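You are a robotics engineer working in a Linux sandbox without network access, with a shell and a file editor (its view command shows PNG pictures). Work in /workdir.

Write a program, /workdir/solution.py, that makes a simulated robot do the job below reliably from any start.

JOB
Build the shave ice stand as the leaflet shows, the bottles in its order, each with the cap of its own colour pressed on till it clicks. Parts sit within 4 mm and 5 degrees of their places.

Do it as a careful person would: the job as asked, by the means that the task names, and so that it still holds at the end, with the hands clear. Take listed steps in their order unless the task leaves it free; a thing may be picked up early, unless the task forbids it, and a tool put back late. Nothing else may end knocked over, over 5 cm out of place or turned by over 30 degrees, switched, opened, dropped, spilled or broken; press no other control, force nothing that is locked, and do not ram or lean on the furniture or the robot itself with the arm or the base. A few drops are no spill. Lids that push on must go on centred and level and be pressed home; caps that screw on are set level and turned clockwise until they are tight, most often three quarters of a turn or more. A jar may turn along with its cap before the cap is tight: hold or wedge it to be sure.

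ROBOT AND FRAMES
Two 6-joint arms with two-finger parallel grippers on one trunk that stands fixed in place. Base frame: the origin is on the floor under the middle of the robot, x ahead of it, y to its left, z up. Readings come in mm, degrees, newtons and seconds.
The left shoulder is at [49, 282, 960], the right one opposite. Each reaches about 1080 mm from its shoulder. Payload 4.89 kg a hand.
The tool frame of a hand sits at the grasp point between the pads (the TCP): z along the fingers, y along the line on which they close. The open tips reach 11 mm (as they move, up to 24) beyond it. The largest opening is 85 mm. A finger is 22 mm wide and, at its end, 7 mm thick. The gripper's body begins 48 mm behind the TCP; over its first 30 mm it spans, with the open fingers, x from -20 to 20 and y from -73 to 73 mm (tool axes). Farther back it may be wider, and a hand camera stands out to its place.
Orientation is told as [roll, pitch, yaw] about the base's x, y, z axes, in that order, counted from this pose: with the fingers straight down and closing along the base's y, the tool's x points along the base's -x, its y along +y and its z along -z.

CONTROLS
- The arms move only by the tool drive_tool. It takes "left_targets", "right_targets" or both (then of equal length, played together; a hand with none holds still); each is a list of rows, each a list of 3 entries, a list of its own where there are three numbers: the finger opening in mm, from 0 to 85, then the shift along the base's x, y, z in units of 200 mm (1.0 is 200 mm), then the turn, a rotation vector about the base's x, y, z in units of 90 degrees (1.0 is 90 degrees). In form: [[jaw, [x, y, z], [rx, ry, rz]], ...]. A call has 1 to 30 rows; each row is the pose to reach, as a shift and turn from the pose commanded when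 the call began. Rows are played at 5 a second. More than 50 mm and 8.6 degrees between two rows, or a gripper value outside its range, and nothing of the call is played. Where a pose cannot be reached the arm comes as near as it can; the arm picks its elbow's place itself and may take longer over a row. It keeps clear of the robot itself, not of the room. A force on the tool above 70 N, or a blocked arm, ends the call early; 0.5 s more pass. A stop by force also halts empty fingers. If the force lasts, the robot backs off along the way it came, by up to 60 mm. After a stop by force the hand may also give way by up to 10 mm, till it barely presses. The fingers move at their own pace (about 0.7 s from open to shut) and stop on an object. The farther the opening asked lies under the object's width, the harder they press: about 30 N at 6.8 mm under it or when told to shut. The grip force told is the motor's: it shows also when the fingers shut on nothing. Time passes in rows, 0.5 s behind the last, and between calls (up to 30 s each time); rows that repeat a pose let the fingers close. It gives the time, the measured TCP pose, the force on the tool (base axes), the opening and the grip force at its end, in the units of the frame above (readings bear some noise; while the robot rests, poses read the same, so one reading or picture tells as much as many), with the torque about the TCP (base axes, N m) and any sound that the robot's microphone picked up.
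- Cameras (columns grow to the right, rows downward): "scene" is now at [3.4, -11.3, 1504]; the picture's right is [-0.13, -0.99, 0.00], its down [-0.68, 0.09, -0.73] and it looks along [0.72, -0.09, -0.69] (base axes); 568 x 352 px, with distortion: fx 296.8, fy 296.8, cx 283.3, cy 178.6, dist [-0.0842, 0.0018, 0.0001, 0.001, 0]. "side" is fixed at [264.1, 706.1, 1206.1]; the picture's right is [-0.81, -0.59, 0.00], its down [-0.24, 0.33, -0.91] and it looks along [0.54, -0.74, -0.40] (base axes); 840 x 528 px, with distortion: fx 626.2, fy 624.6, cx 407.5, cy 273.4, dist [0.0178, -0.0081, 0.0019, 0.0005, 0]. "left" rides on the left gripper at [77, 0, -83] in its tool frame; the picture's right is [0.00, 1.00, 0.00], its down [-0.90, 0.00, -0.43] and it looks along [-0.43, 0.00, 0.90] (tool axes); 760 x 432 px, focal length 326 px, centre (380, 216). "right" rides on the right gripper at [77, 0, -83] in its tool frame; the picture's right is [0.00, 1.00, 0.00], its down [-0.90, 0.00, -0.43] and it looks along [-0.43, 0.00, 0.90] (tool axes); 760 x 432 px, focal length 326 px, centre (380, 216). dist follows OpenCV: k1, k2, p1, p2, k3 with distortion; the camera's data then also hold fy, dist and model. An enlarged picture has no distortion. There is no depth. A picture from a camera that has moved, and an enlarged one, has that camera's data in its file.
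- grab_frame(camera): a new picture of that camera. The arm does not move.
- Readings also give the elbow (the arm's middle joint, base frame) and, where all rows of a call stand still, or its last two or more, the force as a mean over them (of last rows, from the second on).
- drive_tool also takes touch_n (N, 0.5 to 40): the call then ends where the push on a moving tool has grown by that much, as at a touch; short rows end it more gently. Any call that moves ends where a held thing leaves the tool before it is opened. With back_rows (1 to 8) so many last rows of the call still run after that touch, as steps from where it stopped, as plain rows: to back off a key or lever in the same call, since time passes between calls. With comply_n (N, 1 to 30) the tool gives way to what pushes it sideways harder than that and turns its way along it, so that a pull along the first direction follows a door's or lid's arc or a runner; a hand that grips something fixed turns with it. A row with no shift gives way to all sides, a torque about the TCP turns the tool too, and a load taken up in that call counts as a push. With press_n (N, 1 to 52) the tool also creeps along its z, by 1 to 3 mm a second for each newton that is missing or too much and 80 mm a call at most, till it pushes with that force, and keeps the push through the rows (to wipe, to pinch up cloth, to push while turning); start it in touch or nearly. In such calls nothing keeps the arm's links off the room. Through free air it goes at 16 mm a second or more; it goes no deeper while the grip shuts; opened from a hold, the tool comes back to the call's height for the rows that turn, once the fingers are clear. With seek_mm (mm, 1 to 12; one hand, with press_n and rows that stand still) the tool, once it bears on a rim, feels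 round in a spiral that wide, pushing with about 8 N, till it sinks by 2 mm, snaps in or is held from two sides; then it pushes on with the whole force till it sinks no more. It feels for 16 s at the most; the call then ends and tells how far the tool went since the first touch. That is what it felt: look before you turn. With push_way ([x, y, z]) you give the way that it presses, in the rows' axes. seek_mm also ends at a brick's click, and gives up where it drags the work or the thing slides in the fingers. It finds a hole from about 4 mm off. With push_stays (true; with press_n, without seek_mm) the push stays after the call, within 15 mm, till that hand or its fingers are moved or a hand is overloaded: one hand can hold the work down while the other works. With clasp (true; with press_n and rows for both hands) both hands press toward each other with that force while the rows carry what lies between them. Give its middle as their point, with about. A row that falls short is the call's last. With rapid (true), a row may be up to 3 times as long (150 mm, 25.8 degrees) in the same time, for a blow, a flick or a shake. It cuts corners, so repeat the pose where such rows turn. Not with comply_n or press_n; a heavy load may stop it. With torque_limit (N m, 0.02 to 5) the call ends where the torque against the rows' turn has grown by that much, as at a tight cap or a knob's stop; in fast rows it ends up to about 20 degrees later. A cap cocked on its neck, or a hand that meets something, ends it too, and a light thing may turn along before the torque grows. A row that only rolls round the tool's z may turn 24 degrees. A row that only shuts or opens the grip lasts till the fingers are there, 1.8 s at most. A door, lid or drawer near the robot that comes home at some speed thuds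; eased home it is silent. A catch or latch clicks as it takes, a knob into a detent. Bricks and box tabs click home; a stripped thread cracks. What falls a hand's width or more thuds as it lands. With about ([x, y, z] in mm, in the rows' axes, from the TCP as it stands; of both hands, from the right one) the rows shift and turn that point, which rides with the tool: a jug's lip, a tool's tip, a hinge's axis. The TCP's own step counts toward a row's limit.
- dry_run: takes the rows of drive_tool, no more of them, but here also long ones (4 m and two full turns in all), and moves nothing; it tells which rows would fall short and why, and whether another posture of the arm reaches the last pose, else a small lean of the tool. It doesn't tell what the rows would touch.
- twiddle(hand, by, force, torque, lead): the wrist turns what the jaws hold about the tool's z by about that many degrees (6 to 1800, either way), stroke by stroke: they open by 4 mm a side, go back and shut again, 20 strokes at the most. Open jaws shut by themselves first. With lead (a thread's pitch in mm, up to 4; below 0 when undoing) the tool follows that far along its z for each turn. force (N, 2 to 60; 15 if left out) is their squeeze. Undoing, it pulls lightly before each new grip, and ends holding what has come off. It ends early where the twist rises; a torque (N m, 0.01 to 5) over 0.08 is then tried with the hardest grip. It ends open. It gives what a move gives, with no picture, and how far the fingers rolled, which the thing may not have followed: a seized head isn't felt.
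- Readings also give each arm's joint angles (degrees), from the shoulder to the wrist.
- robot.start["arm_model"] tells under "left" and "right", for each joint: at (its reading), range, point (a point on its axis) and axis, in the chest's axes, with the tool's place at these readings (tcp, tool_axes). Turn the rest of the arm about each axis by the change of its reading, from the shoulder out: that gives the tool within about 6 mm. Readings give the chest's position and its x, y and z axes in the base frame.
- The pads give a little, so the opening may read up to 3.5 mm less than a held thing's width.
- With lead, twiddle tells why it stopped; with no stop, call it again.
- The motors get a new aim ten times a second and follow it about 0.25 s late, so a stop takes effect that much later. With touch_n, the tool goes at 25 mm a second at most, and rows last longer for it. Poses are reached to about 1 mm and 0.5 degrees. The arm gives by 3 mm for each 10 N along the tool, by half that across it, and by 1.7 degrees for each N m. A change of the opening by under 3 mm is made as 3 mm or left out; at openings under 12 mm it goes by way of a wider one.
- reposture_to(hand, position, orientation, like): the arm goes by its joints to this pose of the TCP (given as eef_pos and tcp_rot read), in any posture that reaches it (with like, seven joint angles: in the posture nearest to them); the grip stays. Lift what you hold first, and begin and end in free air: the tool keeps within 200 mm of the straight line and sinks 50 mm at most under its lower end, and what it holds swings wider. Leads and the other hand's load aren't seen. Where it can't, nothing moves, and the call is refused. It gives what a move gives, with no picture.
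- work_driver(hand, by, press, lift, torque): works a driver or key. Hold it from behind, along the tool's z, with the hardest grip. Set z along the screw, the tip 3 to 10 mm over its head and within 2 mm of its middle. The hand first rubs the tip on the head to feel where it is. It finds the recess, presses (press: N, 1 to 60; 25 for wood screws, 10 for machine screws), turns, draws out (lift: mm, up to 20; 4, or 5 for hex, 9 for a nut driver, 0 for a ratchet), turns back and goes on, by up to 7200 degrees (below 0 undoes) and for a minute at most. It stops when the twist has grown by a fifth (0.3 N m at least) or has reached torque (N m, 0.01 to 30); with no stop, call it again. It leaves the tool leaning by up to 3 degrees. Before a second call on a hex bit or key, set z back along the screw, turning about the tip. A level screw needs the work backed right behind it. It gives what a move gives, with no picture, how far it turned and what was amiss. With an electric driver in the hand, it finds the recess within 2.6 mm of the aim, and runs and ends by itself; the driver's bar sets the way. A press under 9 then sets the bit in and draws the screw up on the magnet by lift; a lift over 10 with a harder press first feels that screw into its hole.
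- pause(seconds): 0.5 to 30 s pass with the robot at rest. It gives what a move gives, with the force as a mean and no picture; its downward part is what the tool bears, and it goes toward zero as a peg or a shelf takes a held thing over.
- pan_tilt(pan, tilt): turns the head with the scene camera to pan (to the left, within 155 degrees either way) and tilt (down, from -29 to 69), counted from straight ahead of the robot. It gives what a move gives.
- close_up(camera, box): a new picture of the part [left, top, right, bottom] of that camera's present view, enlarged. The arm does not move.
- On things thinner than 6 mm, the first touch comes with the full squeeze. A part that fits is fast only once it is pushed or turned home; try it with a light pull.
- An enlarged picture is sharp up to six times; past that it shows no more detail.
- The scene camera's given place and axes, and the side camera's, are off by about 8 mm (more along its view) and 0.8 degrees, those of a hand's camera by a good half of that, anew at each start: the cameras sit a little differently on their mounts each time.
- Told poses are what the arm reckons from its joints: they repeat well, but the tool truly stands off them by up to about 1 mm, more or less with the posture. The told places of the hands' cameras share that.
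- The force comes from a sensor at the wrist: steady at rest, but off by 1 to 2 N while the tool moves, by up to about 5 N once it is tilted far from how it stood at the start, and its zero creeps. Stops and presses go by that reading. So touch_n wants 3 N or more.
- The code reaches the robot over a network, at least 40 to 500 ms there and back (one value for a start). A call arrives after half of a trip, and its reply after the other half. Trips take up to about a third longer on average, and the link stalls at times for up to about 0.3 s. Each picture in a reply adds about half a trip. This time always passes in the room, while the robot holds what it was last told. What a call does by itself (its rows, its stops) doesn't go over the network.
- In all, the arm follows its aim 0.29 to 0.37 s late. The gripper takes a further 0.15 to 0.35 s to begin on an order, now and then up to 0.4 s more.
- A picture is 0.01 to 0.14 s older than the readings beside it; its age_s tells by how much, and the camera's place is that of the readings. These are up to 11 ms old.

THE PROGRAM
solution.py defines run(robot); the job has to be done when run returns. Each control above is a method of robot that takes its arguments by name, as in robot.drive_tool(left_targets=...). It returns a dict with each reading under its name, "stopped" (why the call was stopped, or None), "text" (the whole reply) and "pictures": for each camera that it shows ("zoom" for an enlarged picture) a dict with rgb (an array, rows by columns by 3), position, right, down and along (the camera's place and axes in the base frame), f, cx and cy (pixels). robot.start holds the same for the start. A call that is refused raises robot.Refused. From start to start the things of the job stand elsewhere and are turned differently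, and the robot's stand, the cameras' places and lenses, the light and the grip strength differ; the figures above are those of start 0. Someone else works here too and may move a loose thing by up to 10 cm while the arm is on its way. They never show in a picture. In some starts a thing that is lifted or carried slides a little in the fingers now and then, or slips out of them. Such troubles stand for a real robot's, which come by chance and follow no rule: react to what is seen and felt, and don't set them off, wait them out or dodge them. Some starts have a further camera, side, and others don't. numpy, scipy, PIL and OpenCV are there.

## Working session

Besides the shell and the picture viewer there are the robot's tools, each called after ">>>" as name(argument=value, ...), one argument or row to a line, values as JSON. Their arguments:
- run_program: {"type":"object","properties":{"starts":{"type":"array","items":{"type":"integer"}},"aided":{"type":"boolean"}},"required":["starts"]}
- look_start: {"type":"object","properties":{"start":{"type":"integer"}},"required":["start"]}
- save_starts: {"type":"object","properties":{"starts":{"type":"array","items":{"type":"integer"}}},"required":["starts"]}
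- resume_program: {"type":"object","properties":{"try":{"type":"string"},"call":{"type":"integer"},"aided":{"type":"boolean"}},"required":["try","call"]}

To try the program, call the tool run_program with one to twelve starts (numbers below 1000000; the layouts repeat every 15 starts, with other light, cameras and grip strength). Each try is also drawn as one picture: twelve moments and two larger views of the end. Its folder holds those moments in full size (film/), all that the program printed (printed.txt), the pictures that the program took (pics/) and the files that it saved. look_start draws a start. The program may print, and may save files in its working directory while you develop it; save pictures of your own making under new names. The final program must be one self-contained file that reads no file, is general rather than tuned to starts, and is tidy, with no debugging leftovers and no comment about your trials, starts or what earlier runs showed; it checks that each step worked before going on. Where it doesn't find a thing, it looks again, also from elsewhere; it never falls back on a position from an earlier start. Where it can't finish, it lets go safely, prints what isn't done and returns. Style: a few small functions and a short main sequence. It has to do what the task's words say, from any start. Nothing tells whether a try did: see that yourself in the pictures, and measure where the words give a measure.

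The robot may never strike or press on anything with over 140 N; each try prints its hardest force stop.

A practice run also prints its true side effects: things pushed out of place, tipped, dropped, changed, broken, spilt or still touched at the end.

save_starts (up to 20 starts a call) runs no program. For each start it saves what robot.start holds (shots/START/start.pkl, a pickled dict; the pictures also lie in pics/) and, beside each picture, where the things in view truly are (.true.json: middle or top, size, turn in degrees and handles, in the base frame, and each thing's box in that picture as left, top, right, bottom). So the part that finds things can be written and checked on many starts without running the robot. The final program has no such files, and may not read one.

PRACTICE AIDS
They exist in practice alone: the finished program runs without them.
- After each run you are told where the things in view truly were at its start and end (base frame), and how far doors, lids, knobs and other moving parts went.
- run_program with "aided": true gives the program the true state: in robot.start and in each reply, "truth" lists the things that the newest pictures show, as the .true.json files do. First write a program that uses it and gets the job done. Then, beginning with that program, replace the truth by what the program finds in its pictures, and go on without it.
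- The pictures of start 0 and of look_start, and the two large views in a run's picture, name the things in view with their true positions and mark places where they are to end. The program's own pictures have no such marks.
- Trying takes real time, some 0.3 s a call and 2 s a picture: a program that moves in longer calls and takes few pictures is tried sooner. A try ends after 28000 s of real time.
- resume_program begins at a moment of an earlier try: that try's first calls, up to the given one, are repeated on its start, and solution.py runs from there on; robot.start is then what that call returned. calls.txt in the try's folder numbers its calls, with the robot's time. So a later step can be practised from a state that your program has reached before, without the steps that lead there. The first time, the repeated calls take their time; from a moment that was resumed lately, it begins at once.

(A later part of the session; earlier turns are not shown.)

View /workdir/v/a.png

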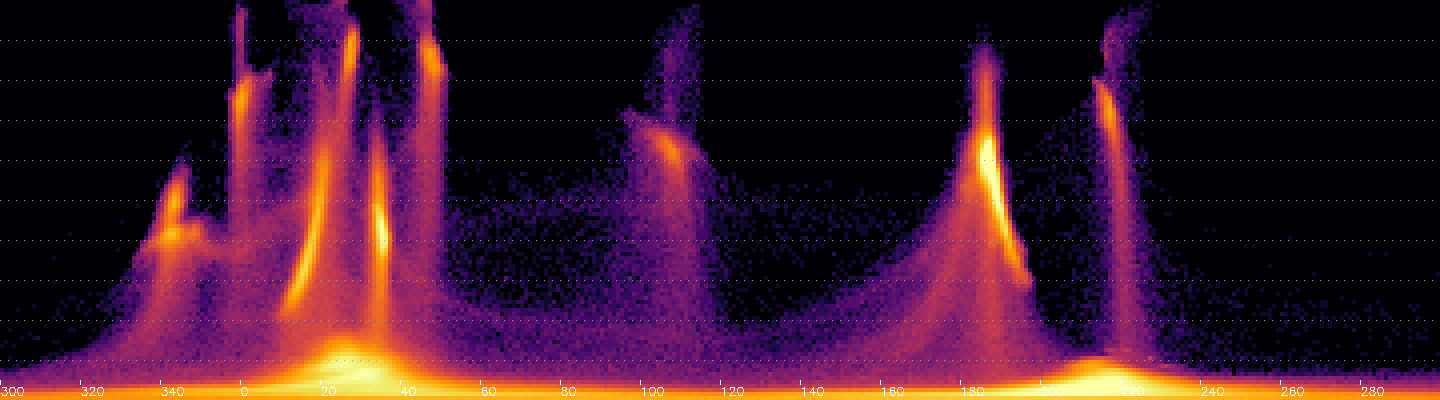

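View /workdir/v/b.png

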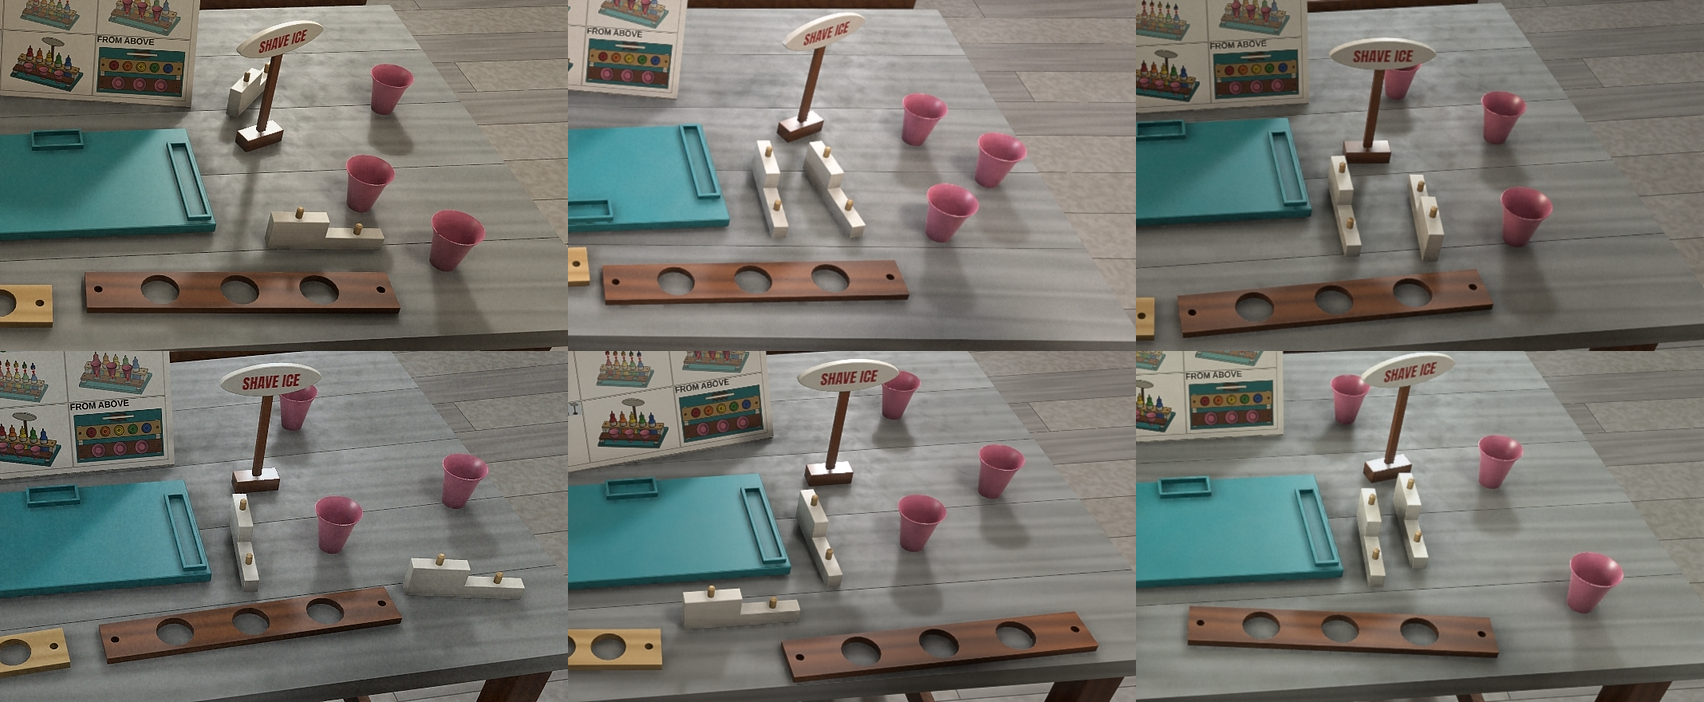

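View /workdir/v/c.png

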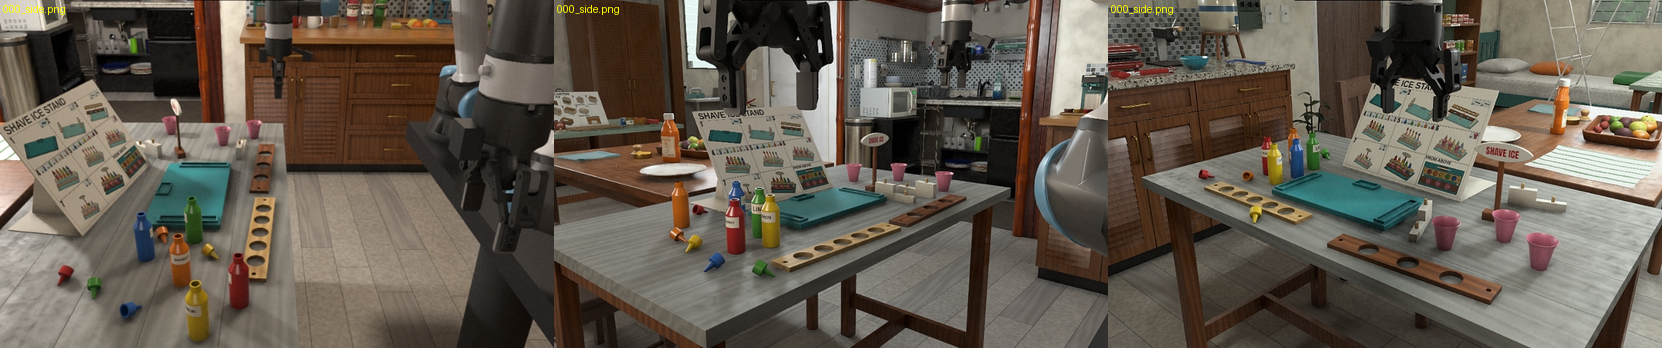

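```bash
cd /workdir && ls -la && ls src runs v && cat src/a_geometry.py
```

```text
total 104
drwxr-xr-x  8 agent agent 4096 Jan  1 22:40 .
drwxr-xr-x 22 root  root  4096 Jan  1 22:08 ..
-rw-r--r--  1 agent agent 2003 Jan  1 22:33 S.pkl
-rw-r--r--  1 agent agent 3286 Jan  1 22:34 S2.pkl
-rw-r--r--  1 agent agent 3334 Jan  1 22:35 S3.pkl
-rw-r--r--  1 agent agent 3920 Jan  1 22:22 exp1.py
-rw-r--r--  1 agent agent 4483 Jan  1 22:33 geo0.py
-rw-r--r--  1 agent agent 3168 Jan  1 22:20 kin.py
-rw-r--r--  1 agent agent  618 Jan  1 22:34 m2.py
-rw-r--r--  1 agent agent  525 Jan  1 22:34 m3.py
-rw-r--r--  1 agent agent 5691 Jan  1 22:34 metro.py
-rw-r--r--  1 agent agent  632 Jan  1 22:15 mont.py
drwxr-xr-x  2 agent agent 4096 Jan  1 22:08 pics
drwxr-xr-x 16 agent agent 4096 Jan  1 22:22 runs
drwxr-xr-x 17 agent agent 4096 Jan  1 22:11 shots
-rw-r--r--  1 agent agent  836 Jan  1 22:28 showlog.py
-rw-r--r--  1 agent agent 7088 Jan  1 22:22 solution.py
drwxr-xr-x  2 agent agent 4096 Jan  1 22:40 src
drwxr-xr-x  3 agent agent 4096 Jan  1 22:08 start0
-rw-r--r--  1 agent agent  683 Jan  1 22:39 t1.py
-rw-r--r--  1 agent agent 1149 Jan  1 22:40 t2.py
-rw-r--r--  1 agent agent  858 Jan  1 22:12 truth.py
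drwxr-xr-x  2 agent agent 4096 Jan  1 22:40 v
runs:
002_start0
003_start1
003_start10
003_start11
003_start12
003_start2
003_start3
003_start4
003_start5
003_start6
003_start7
003_start8
003_start9
004_start0

src:
a_geometry.py
c_arm.py

v:
a.png
b.png
c.png
scenes0.png
scenes1.png
"""Builds the shave ice stand: end blocks, rails, bottles, caps, cups and sign, in the leaflet's order.

Each part has a small 3D model. Pictures give its pose (colour first, then its edges), a planner
picks an arm and a grip that suit both the place where it lies and its seat, and every move is
checked by eye or by touch. Lengths are in mm, angles in degrees, poses are 4 x 4 matrices.
"""
import itertools
from dataclasses import dataclass, field
from functools import lru_cache

import cv2
import numpy as np
from numpy.linalg import inv, norm
from scipy.optimize import linear_sum_assignment
from scipy.sparse.csgraph import dijkstra
from scipy.spatial.transform import Rotation

X, Y, Z = np.eye(3)
TABLE = 740.0
SIDE = {"left": 1, "right": -1}


class Setback(Exception):
    """A step did not work; the part is looked for and tried again."""


# ---------------------------------------------------------------- poses

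def shift(offset):
    offset = np.asarray(offset, float)
    poses = np.tile(np.eye(4), offset.shape[:-1] + (1, 1))
    poses[..., :3, 3] = offset
    return poses


def turn(axis, angle=1.0):
    vector = np.multiply.outer(angle, np.asarray(axis, float))
    poses = shift(np.zeros_like(vector))
    poses[..., :3, :3] = Rotation.from_rotvec(vector, degrees=True).as_matrix()
    return poses


def frame(x, y, z, origin):
    return np.vstack([np.column_stack([x, y, z, origin]), [0, 0, 0, 1]])


def twist(six):
    return shift(six[:3]) @ turn(six[3:])


def moved(pose, points):
    return points @ np.swapaxes(pose[..., :3, :3], -1, -2) + (pose[:3, 3] if pose.ndim == 2 else pose[..., None, :3, 3])


def unit(vector):
    return vector / np.maximum(norm(vector, axis=-1, keepdims=True), 1e-9)


def difference(start, end):
    """The shift and the rotation vector, in base axes, that lead from one pose to another."""
    rotation = Rotation.from_matrix(end[:3, :3] @ start[:3, :3].T)
    return end[:3, 3] - start[:3, 3], rotation.as_rotvec(degrees=True)


def stepped(pose, offset, rotation):
    return shift(pose[:3, 3] + offset) @ turn(rotation) @ shift(-pose[:3, 3]) @ pose


def angle_between(a, b):
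    return np.degrees(np.arccos(np.clip(np.sum(unit(a) * unit(b), axis=-1), -1, 1)))


# ---------------------------------------------------------------- solids

def oval(rx, ry, at=(0, 0), power=1.0, count=32):
    a = np.arange(count) * 2 * np.pi / count
    return np.c_[rx * np.cos(a), ry * np.sign(np.sin(a)) * np.abs(np.sin(a)) ** power] + at


def oblong(width, depth, at=(0, 0)):
    return np.array([[-width, -depth], [width, -depth], [width, depth], [-width, depth]]) / 2 + at


def level(ring, z):
    return np.c_[ring, np.full(len(ring), z)]


def sides(ring):
    return np.stack([ring, np.roll(ring, -1, axis=0)], axis=1)


class Outline:
    """Signed distance to a flat figure with holes, from a table."""
    STEP = 0.25

    def __init__(self, rings):
        corners = np.vstack(rings)
        self.low, self.high = corners.min(0) - 5, corners.max(0) + 5
        inside = np.zeros(((self.high - self.low) / self.STEP + 2).astype(int)[::-1], np.uint8)
        cv2.fillPoly(inside, [np.int32((ring - self.low) / self.STEP * 16) for ring in rings], 1, shift=4)
        outer, inner = (cv2.distanceTransform(mask, cv2.DIST_L2, 5) for mask in (1 - inside, inside))
        self.table = (outer - inner + inside) * self.STEP

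    def distance(self, points):
        near = np.clip(points, self.low, self.high)
        cell = ((near - self.low) / self.STEP + 0.5).astype(int)
        return self.table[cell[..., 1], cell[..., 0]] + norm(points - near, axis=-1)


class Prism:
    """A flat figure (outer ring first, then holes) drawn out along the last of the given axes."""

    def __init__(self, rings, low, high, axes=(0, 1, 2), colour=None):
        self.rings = [np.array(ring, float) for ring in rings]
        self.low, self.high, self.axes, self.colour = low, high, list(axes), colour
        self.outline = Outline(self.rings)
        self.hulls = [np.vstack([level(self.rings[0], low), level(self.rings[0], high)])[:, np.argsort(axes)]]

    def distance(self, points):
        points = points[..., self.axes]
        across = self.outline.distance(points[..., :2])
        along = np.maximum(self.low - points[..., 2], points[..., 2] - self.high)
        return np.hypot(np.maximum(across, 0), np.maximum(along, 0)) + np.minimum(np.maximum(across, along), 0)

    def edges(self, eye):
        found = []
        for ring in self.rings:
            bottom, top = level(ring, self.low), level(ring, self.high)
            found += [sides(bottom), sides(top)] + [np.stack([bottom, top], axis=1)] * (len(ring) == 4)
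        return np.vstack(found)[..., np.argsort(self.axes)]


class Lathe:
    """A round solid about an upright axis; its profile is a list of (radius, height)."""

    def __init__(self, profile, at=(0, 0), colour=None):
        self.profile, self.at, self.colour = np.array(profile, float), np.array(at, float), colour
        self.outline = Outline([np.vstack([self.profile, self.profile[::-1] * [-1, 1]])])
        self.walls = [(a, b) for a, b in zip(self.profile, self.profile[1:]) if b[1] > a[1]]
        self.hulls = [np.vstack([level(oval(r, r, at, count=16), z) for r, z in wall]) for wall in self.walls]

    def distance(self, points):
        return self.outline.distance(np.stack([norm(points[..., :2] - self.at, axis=-1), points[..., 2]], -1))

    def edges(self, eye):
        """The circles of the profile and the lines where the walls turn away from the eye."""
        found = [sides(level(oval(r, r, self.at, count=48), z)) for r, z in self.profile if r > 0]
        dx, dy = eye[:2] - self.at
        for (r0, z0), (r1, z1) in self.walls:
            cosine = (r0 + (r1 - r0) * (eye[2] - z0) / (z1 - z0)) / np.hypot(dx, dy)
            for sign in (-1, 1) if abs(cosine) < 1 else ():
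                a = np.arctan2(dy, dx) + sign * np.arccos(cosine)
                found.append([[[*(self.at + r * np.array([np.cos(a), np.sin(a)])), z] for r, z in ((r0, z0), (r1, z1))]])
        return np.vstack(found)


def spread(edges, spacing):
    """Evenly spaced points on a set of edges, with the edges' directions there."""
    lengths = norm(edges[:, 1] - edges[:, 0], axis=1)
    ends = np.cumsum(lengths)
    stops = np.arange(spacing / 2, ends[-1], spacing)
    index = np.searchsorted(ends, stops)
    ways = unit(edges[index, 1] - edges[index, 0])
    return edges[index, 1] - ways * (ends[index] - stops)[:, None], ways
```

```bash
cd /workdir && cat src/c_arm.py && cat kin.py && cat exp1.py && cat truth.py
```

```text
# ---------------------------------------------------------------- the arms as models

UPPER_ARM, FOREARM, WRIST_SIDE, WRIST_STEP, TOOL_LENGTH = 425.0, 392.0, 134.0, 100.0, 242.0
JOINT_LOW = np.array([-110, -80, 16, -40, 25, -172])
JOINT_HIGH = np.array([110, 108, 150, 250, 155, 172])
FINGERS_DOWN = np.diag([-1.0, 1.0, -1.0, 1.0])
CAMERA_ON_TOOL = frame(Y, [-0.9028, 0, -0.43], [-0.43, 0, 0.9028], [76.5, 0, -84])


def shoulder(hand):
    return np.array([60.0, 420.0 * SIDE[hand], 960.0])


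def arm_plane(heading):
    ahead = np.cos(heading) * X + np.sin(heading) * Y
    return ahead, np.cross(Z, ahead)


def forward(hand, joints):
    """Tool poses for joint angles, and the corner points of the links from the shoulder to the wrist."""
    side, q = SIDE[hand], np.moveaxis(np.radians(joints), -1, 0)[..., None]
    ahead, across = arm_plane(-side * q[0])
    lean = lambda a: ahead * np.sin(a) + Z * np.cos(a)
    pitch, swing, roll = q[1] + q[2] - q[3], side * (q[4] - np.pi / 2), -side * q[5]
    step = lean(pitch + np.pi / 2)
    z = across * np.sin(swing) - lean(pitch) * np.cos(swing)
    x = -step * np.cos(roll) - np.cross(z, step) * np.sin(roll)
    elbow = shoulder(hand) + UPPER_ARM * lean(q[1])
    wrist = elbow + FOREARM * lean(q[1] + q[2])
    inward = -side * across
    centre = wrist + WRIST_SIDE * inward + WRIST_STEP * step
    poses = shift(centre + TOOL_LENGTH * z)
    poses[..., :3, :3] = np.stack([x, np.cross(z, x), z], -1)
    links = [shoulder(hand) + 138 * inward, elbow + 138 * inward, elbow, wrist, wrist - 12 * inward,
             wrist + WRIST_SIDE * inward, centre - (WRIST_STEP + 15) * step, centre, centre - 15 * z, centre + 90 * z]
    return poses, np.stack(links, -2)


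def inverse(hand, poses):
    """Joint angles for tool poses, elbow up; NaN where the pose is out of the working range."""
    side, x, z = SIDE[hand], poses[..., :3, 0], poses[..., :3, 2]
    dot = lambda a, b: np.sum(a * b, axis=-1)
    centre = poses[..., :3, 3] - TOOL_LENGTH * z - shoulder(hand)
    with np.errstate(invalid="ignore"):
        heading = np.arctan2(centre[..., 1], centre[..., 0]) + np.arcsin(side * WRIST_SIDE / norm(centre[..., :2], axis=-1))
        ahead, across = arm_plane(heading[..., None])
        pitch = np.arctan2(-dot(z, ahead), -z[..., 2])
        out, up = dot(centre, ahead) - WRIST_STEP * np.cos(pitch), centre[..., 2] + WRIST_STEP * np.sin(pitch)
        bend = np.arccos((out ** 2 + up ** 2 - UPPER_ARM ** 2 - FOREARM ** 2) / (2 * UPPER_ARM * FOREARM))
        lift = np.arctan2(out, up) - np.arctan2(FOREARM * np.sin(bend), UPPER_ARM + FOREARM * np.cos(bend))
        back = Z * np.sin(pitch[..., None]) - ahead * np.cos(pitch[..., None])
        roll = np.arctan2(dot(x, np.cross(z, back)), dot(x, back))
        joints = np.degrees(np.stack([-side * heading, lift, bend, lift + bend - pitch,
                                      np.pi / 2 + side * np.arcsin(dot(z, across)), -side * roll], -1))
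    return np.where(((joints >= JOINT_LOW) & (joints <= JOINT_HIGH)).all(-1, keepdims=True), joints, np.nan)


def fingertips(jaw):
    """How far the finger ends reach beyond the TCP at this opening."""
    return 0.95 * np.sqrt(57.15 ** 2 - (jaw / 2 - 5) ** 2) - 30


def chain(start, end, radius, count):
    return np.c_[np.linspace(start, end, count), np.full(count, radius)]


@lru_cache(maxsize=None)
def hand_balls(jaw):
    """Balls (x, y, z, radius) in the tool frame that fill the gripper and its camera."""
    pad, tip = jaw / 2, fingertips(jaw)
    swing = 0.6 - np.arcsin((pad - 5) / 57.15)
    knuckle = (30.6 + 31.7 * np.cos(swing), -83 + 31.7 * np.sin(swing))
    quarter = np.vstack([
        chain((10.5, pad + 0.5, tip - 0.5), (10.5, pad + 6.5, tip - 0.5), 0.5, 2),
        chain((7.5, pad + 3.5, tip - 3.5), (7.5, pad + 3.5, tip - 35), 3.5, 7),
        chain((2.5, pad + 3.5, tip - 3.5), (2.5, pad + 3.5, tip - 10), 3.5, 2),
        chain((5, pad + 9.5, tip - 9), (5, pad + 9.5, tip - 34), 4.5, 5),
        chain((7, pad + 8, tip - 45), (7, pad + 25, tip - 51), 8.5, 3),
        chain((12.5, pad + 8, tip - 45), (12.5, 13, -77), 8, 6),
        chain((10, pad + 25, tip - 51), (10, *knuckle), 9.5, 4),
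        chain((10, 24, -106), (26, 12, -106), 15, 2)])
    body = [chain((0, -12, -68), (0, 12, -68), 20, 3), chain((0, -26, -88), (0, 26, -88), 22, 3),
            chain((0, 0, -130), (0, 0, -150), 42, 2), chain((82, 0, -95), (82, 0, -95), 25, 1),
            chain((45, 0, -122), (65, 0, -110), 12, 2), chain((-44, 0, -92), (-44, 0, -114), 22, 2)]
    return np.vstack([quarter * [sx, sy, 1, 1] for sx in (-1, 1) for sy in (-1, 1)] + body)


LINKS = [(0, 1, 64, 7), (1, 2, 70, 3), (2, 3, 52, 12), (4, 5, 50, 5), (6, 7, 50, 4), (8, 9, 49, 4)]


def robot_balls(hand, joints, jaw, load=np.zeros((0, 4))):
    """Centres (poses x balls x 3) and radii of the balls that fill an arm, its hand and its load."""
    poses, links = forward(hand, joints)
    carried = np.vstack([hand_balls(round(jaw)), load])
    centres = [np.linspace(links[..., a, :], links[..., b, :], count, axis=-2) for a, b, _, count in LINKS]
    radii = [np.full(count, radius) for _, _, radius, count in LINKS]
    return np.concatenate(centres + [moved(poses, carried[:, :3])], -2), np.concatenate(radii + [carried[:, 3]])
import numpy as np
from scipy.spatial.transform import Rotation as Rot
UP=np.array([0,0,1.])
DOWN=np.diag([-1.,1,-1])
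SIDE={'left':1,'right':-1}
def pose(p,R=np.eye(3)):
    T=np.eye(4);T[:3,:3]=R;T[:3,3]=p;return T
def turn(axis,deg):
    return Rot.from_rotvec(np.radians(deg)*np.asarray(axis,float)).as_matrix()
def fk(hand,q):
    s=SIDE[hand];q=np.radians(q);psi=-s*q[0]
    f=np.array([np.cos(psi),np.sin(psi),0]);n=np.cross(UP,f)
    ph=q[1]+q[2]-q[3]
    v=f*np.cos(ph)-UP*np.sin(ph);w=-UP*np.cos(ph)-f*np.sin(ph)
    d=s*(q[4]-np.pi/2);z=w*np.cos(d)+n*np.sin(d)
    x0=-v;y0=np.cross(z,x0);a=-s*q[5]
    x=x0*np.cos(a)+y0*np.sin(a)
    p=np.array([60,s*420,960])+425*(f*np.sin(q[1])+UP*np.cos(q[1]))+392*(f*np.sin(q[1]+q[2])+UP*np.cos(q[1]+q[2]))-s*134*n+100*v+242*z
    return pose(p,np.stack([x,np.cross(z,x),z],1))
def ik(hand,T):
    s=SIDE[hand];x,z=T[:3,0],T[:3,2]
    W=T[:3,3]-242*z-[60,s*420,960]
    psi=np.arctan2(W[1],W[0])+np.arcsin(s*134/np.hypot(W[0],W[1]))
    f=np.array([np.cos(psi),np.sin(psi),0]);n=np.cross(UP,f)
    d=np.arcsin(z@n);ph=np.arctan2(-z@f,-z[2])
    v=f*np.cos(ph)-UP*np.sin(ph)
    a,b=W@f-100*np.cos(ph),W[2]+100*np.sin(ph)
    c=(a*a+b*b-425**2-392**2)/(2*425*392)
    q3=np.arccos(c) if abs(c)<1 else np.nan
    q2=np.arctan2(a,b)-np.arctan2(392*np.sin(q3),425+392*np.cos(q3))
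    r=np.arctan2(x@np.cross(z,-v),x@-v)
    return np.degrees([-s*psi,q2,q3,q2+q3-ph,np.pi/2+s*d,-s*r])
def told(r,hand):
    return pose(r[hand+'_eef_pos'],Rot.from_euler('xyz',r[hand+'_tcp_rot'],degrees=True).as_matrix()@DOWN)
def tool(p,heading=0,tilt=0,spin=0):
    return pose(p,turn(UP,heading)@turn([0,1,0],-tilt)@turn(UP,spin)@DOWN)
class Arm:
    def __init__(s,robot,hand):
        s.robot,s.hand=robot,hand;s.r=robot.start;s.cmd=told(s.r,hand);s.jaw=85
    def rows(s,Ts,jaw=None,**kw):
        if jaw is not None:s.jaw=jaw
        for i in range(0,len(Ts),30):
            rows=[[float(s.jaw),((T[:3,3]-s.cmd[:3,3])/200).tolist(),(Rot.from_matrix(T[:3,:3]@s.cmd[:3,:3].T).as_rotvec()/(np.pi/2)).tolist()] for T in Ts[i:i+14 if False else i+30]]
            s.r=s.robot.drive_tool(**{s.hand+'_targets':rows},**kw)
            s.cmd=Ts[i:i+30][-1]
            if s.r['stopped']:
                print('STOP',s.r['stopped']);s.cmd=told(s.r,s.hand);break
        return s.r
    def line(s,T,jaw=None,step=35,**kw):
        A=s.cmd;rv=Rot.from_matrix(T[:3,:3]@A[:3,:3].T).as_rotvec()
        n=int(max(np.linalg.norm(T[:3,3]-A[:3,3])/step,np.degrees(np.linalg.norm(rv))/7,0))+1
        Ts=[pose(A[:3,3]+(T[:3,3]-A[:3,3])*k/n,Rot.from_rotvec(rv*k/n).as_matrix()@A[:3,:3]) for k in range(1,n+1)]
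        for i in range(0,n,20):
            r=s.rows(Ts[i:i+20]+([T] if i+20>=n else []),jaw,**kw)
            if r['stopped']:break
        return r
    def go(s,T,jaw=None):
        a,b=ik(s.hand,s.cmd),ik(s.hand,T)
        assert np.isfinite(b).all(),T
        n=int(max(np.abs(a-b).max()/3.5,np.linalg.norm(T[:3,3]-s.cmd[:3,3])/30))+1
        Ts=[fk(s.hand,a+(b-a)*k/n) for k in range(1,n+1)]
        for i in range(0,n,20):
            r=s.rows(Ts[i:i+20]+([T] if i+20>=n else []),jaw)
            if r['stopped']:break
        return r
import pickle
MOUNT=pose([77,0,-83],np.array([[0,1,0],[-.9028,0,-.43],[-.43,0,.9028]]).T)
def view_pose(p,dist,heading,tilt,spin):
    T=tool([0,0,0],heading,tilt,spin);C=T@MOUNT
    T[:3,3]=np.array(p)-dist*C[:3,2]-C[:3,3];return T
LOG=[]
def shot(robot,arm,name,p=None,half=None,camera=None):
    camera=camera or arm.hand
    if p is None:
        c=robot.grab_frame(camera=camera)['pictures'][camera]
    else:
        if camera==arm.hand:
            C=told(arm.r,arm.hand)@MOUNT;d=C[:3,:3].T@(np.array(p)-C[:3,3]);f,cx,cy,W,H=325.6,380,216,760,432
        else:
            s=robot.start['pictures'][camera];d=np.array([s['right'],s['down'],s['along']])@(np.array(p)-s['position']);f,cx,cy=s['f'],s['cx'],s['cy'];H,W=s['rgb'].shape[:2]
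        u,v,w=cx+f*d[0]/d[2],cy+f*d[1]/d[2],half*f/d[2];h=w*H/W
        c=robot.close_up(camera=camera,box=[int(max(u-w,0)),int(max(v-h,0)),int(min(u+w,W)),int(min(v+h,H))])['pictures']['zoom']
    LOG.append(dict(name=name,hand=arm.hand,camera=camera,pic=c,tool=told(arm.r,arm.hand),width=arm.r[arm.hand+'_width']))
def run(robot):
    L,R=Arm(robot,'left'),Arm(robot,'right')
    def visit(arm,name,p,dist,h,t,s,half,full=False):
        T=view_pose(p,dist,h,t,s)
        if not np.isfinite(ik(arm.hand,T)).all(): print('skip',name,h,t,s);return
        A=arm.cmd.copy()
        if A[2,3]<980: A[2,3]+=60; 
        if np.isfinite(ik(arm.hand,A)).all(): arm.line(A)
        B=T.copy();B[2,3]=max(B[2,3],min(980,B[2,3]+60))
        if np.isfinite(ik(arm.hand,B)).all(): arm.go(B)
        r=arm.line(T);print(name,T[:3,3].round(),r[arm.hand+'_eef_pos'],r[arm.hand+'_tcp_rot'])
        if full: shot(robot,arm,name+'_full')
        shot(robot,arm,name,p,half)
    R.go(tool([400,-560,1100]))
    B=[865,-100,755]
    for h,t,s,d in [(0,0,0,380),(-30,20,0,330),(0,0,-80,380),(-40,25,60,330)]:
        visit(L,'base',B,d,h,t,s,230,True)
    visit(L,'socketL',[852,60,760],200,0,0,-60,110)
    visit(L,'socketL',[852,60,760],200,-20,20,0,110)
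    visit(L,'leaf',[1010,-100,800],330,-20,35,0,230)
    shot(robot,L,'leafA',[985,-100,775],75);shot(robot,L,'leafB',[985,-215,775],75);shot(robot,L,'leafC',[985,10,775],75)
    visit(L,'rail5',[675,109,750],260,0,-15,0,200)
    shot(robot,L,'rail5a',[668,260,750],50);shot(robot,L,'rail5b',[675,109,750],60)
    visit(L,'rail5',[675,109,750],300,-60,15,0,260)
    visit(L,'lime',[776,327,795],250,0,45,0,110)
    visit(L,'lime',[776,327,795],230,0,5,0,90)
    shot(robot,L,'limeneck',[776,327,845],25)
    visit(L,'caporange',[759,150,752],200,0,-20,0,45)
    visit(L,'caporange',[759,150,752],200,0,30,0,45)
    visit(L,'caporange',[759,150,752],250,60,25,0,45)
    visit(L,'caporange',[759,150,752],250,-60,25,0,45)
    P=[620,250,1060]
    for k,(h,jaw) in enumerate([(-52,85),(-52,50),(-52,26),(-52,0),(-142,26),(38,85)]):
        L.go(tool(P,0,0,h),jaw);L.line(L.cmd,jaw);robot.pause(seconds=.5);L.line(L.cmd,jaw)
        shot(robot,L,f'grip{jaw}',np.add(P,[0,0,65]),170,'side')
        if k<4: shot(robot,L,f'fingers{jaw}')
    L.go(tool([400,560,1100]),85)
    R.go(tool([600,-300,1050]))
    for h,t,s,d in [(0,0,0,380),(30,20,0,330),(0,0,80,380),(40,25,-60,330)]:
        visit(R,'base',B,d,h,t,s,230,True)
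    visit(R,'socketS',[935,-100,760],220,10,15,0,60)
    visit(R,'block',[626,-214,770],220,0,-20,0,100)
    visit(R,'block',[626,-214,770],230,0,35,0,100)
    shot(robot,R,'peg',[626,-180,792],25)
    visit(R,'block',[626,-214,770],230,60,20,0,100)
    visit(R,'rail3',[680,-300,750],270,0,-15,0,200)
    visit(R,'cup',[738,-557,770],220,0,40,0,70)
    visit(R,'cup',[738,-557,770],220,0,-10,0,70)
    visit(R,'sign',[902,-405,835],330,20,45,0,200)
    shot(robot,R,'signtop',[902,-405,905],80);shot(robot,R,'signfoot',[902,-405,752],60)
    visit(R,'sign',[902,-405,835],350,-25,30,0,200)
    shot(robot,R,'signtop',[902,-405,905],80);shot(robot,R,'signfoot',[902,-405,752],60)
    pickle.dump(LOG,open('log.pkl','wb'))
import json,glob,pickle
def truth(s):
    out={}
    for f in glob.glob(f'shots/{s}/pics/*.true.json'):
        for t in json.load(open(f))['things']:
            out[(t['name'],tuple(t['centre']))]=t
    return [out[k] for k in sorted(out)]
if __name__=='__main__':
  for s in range(15):
    st=pickle.load(open(f'shots/{s}/start.pkl','rb'))
    print('==',s,st['left_eef_pos'],st['left_tcp_rot'],st['right_eef_pos'],st['right_tcp_rot'],st['chest position'],st['head pan, tilt'],{c:(p['rgb'].shape[:2],p['f']) for c,p in st['pictures'].items()}, st['pictures']['scene']['position'])
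    print('; '.join(f"{t['name'].replace('stepped end ','').replace('shave ice ','').replace('nozzle ','').replace(' bottle','')} {int(t['centre'][0])},{int(t['centre'][1])},{int(t['centre'][2])} y{int(t['yaw'])}"+(f" t{t['tilt']}" if t['tilt'] else '') for t in truth(s)))
```

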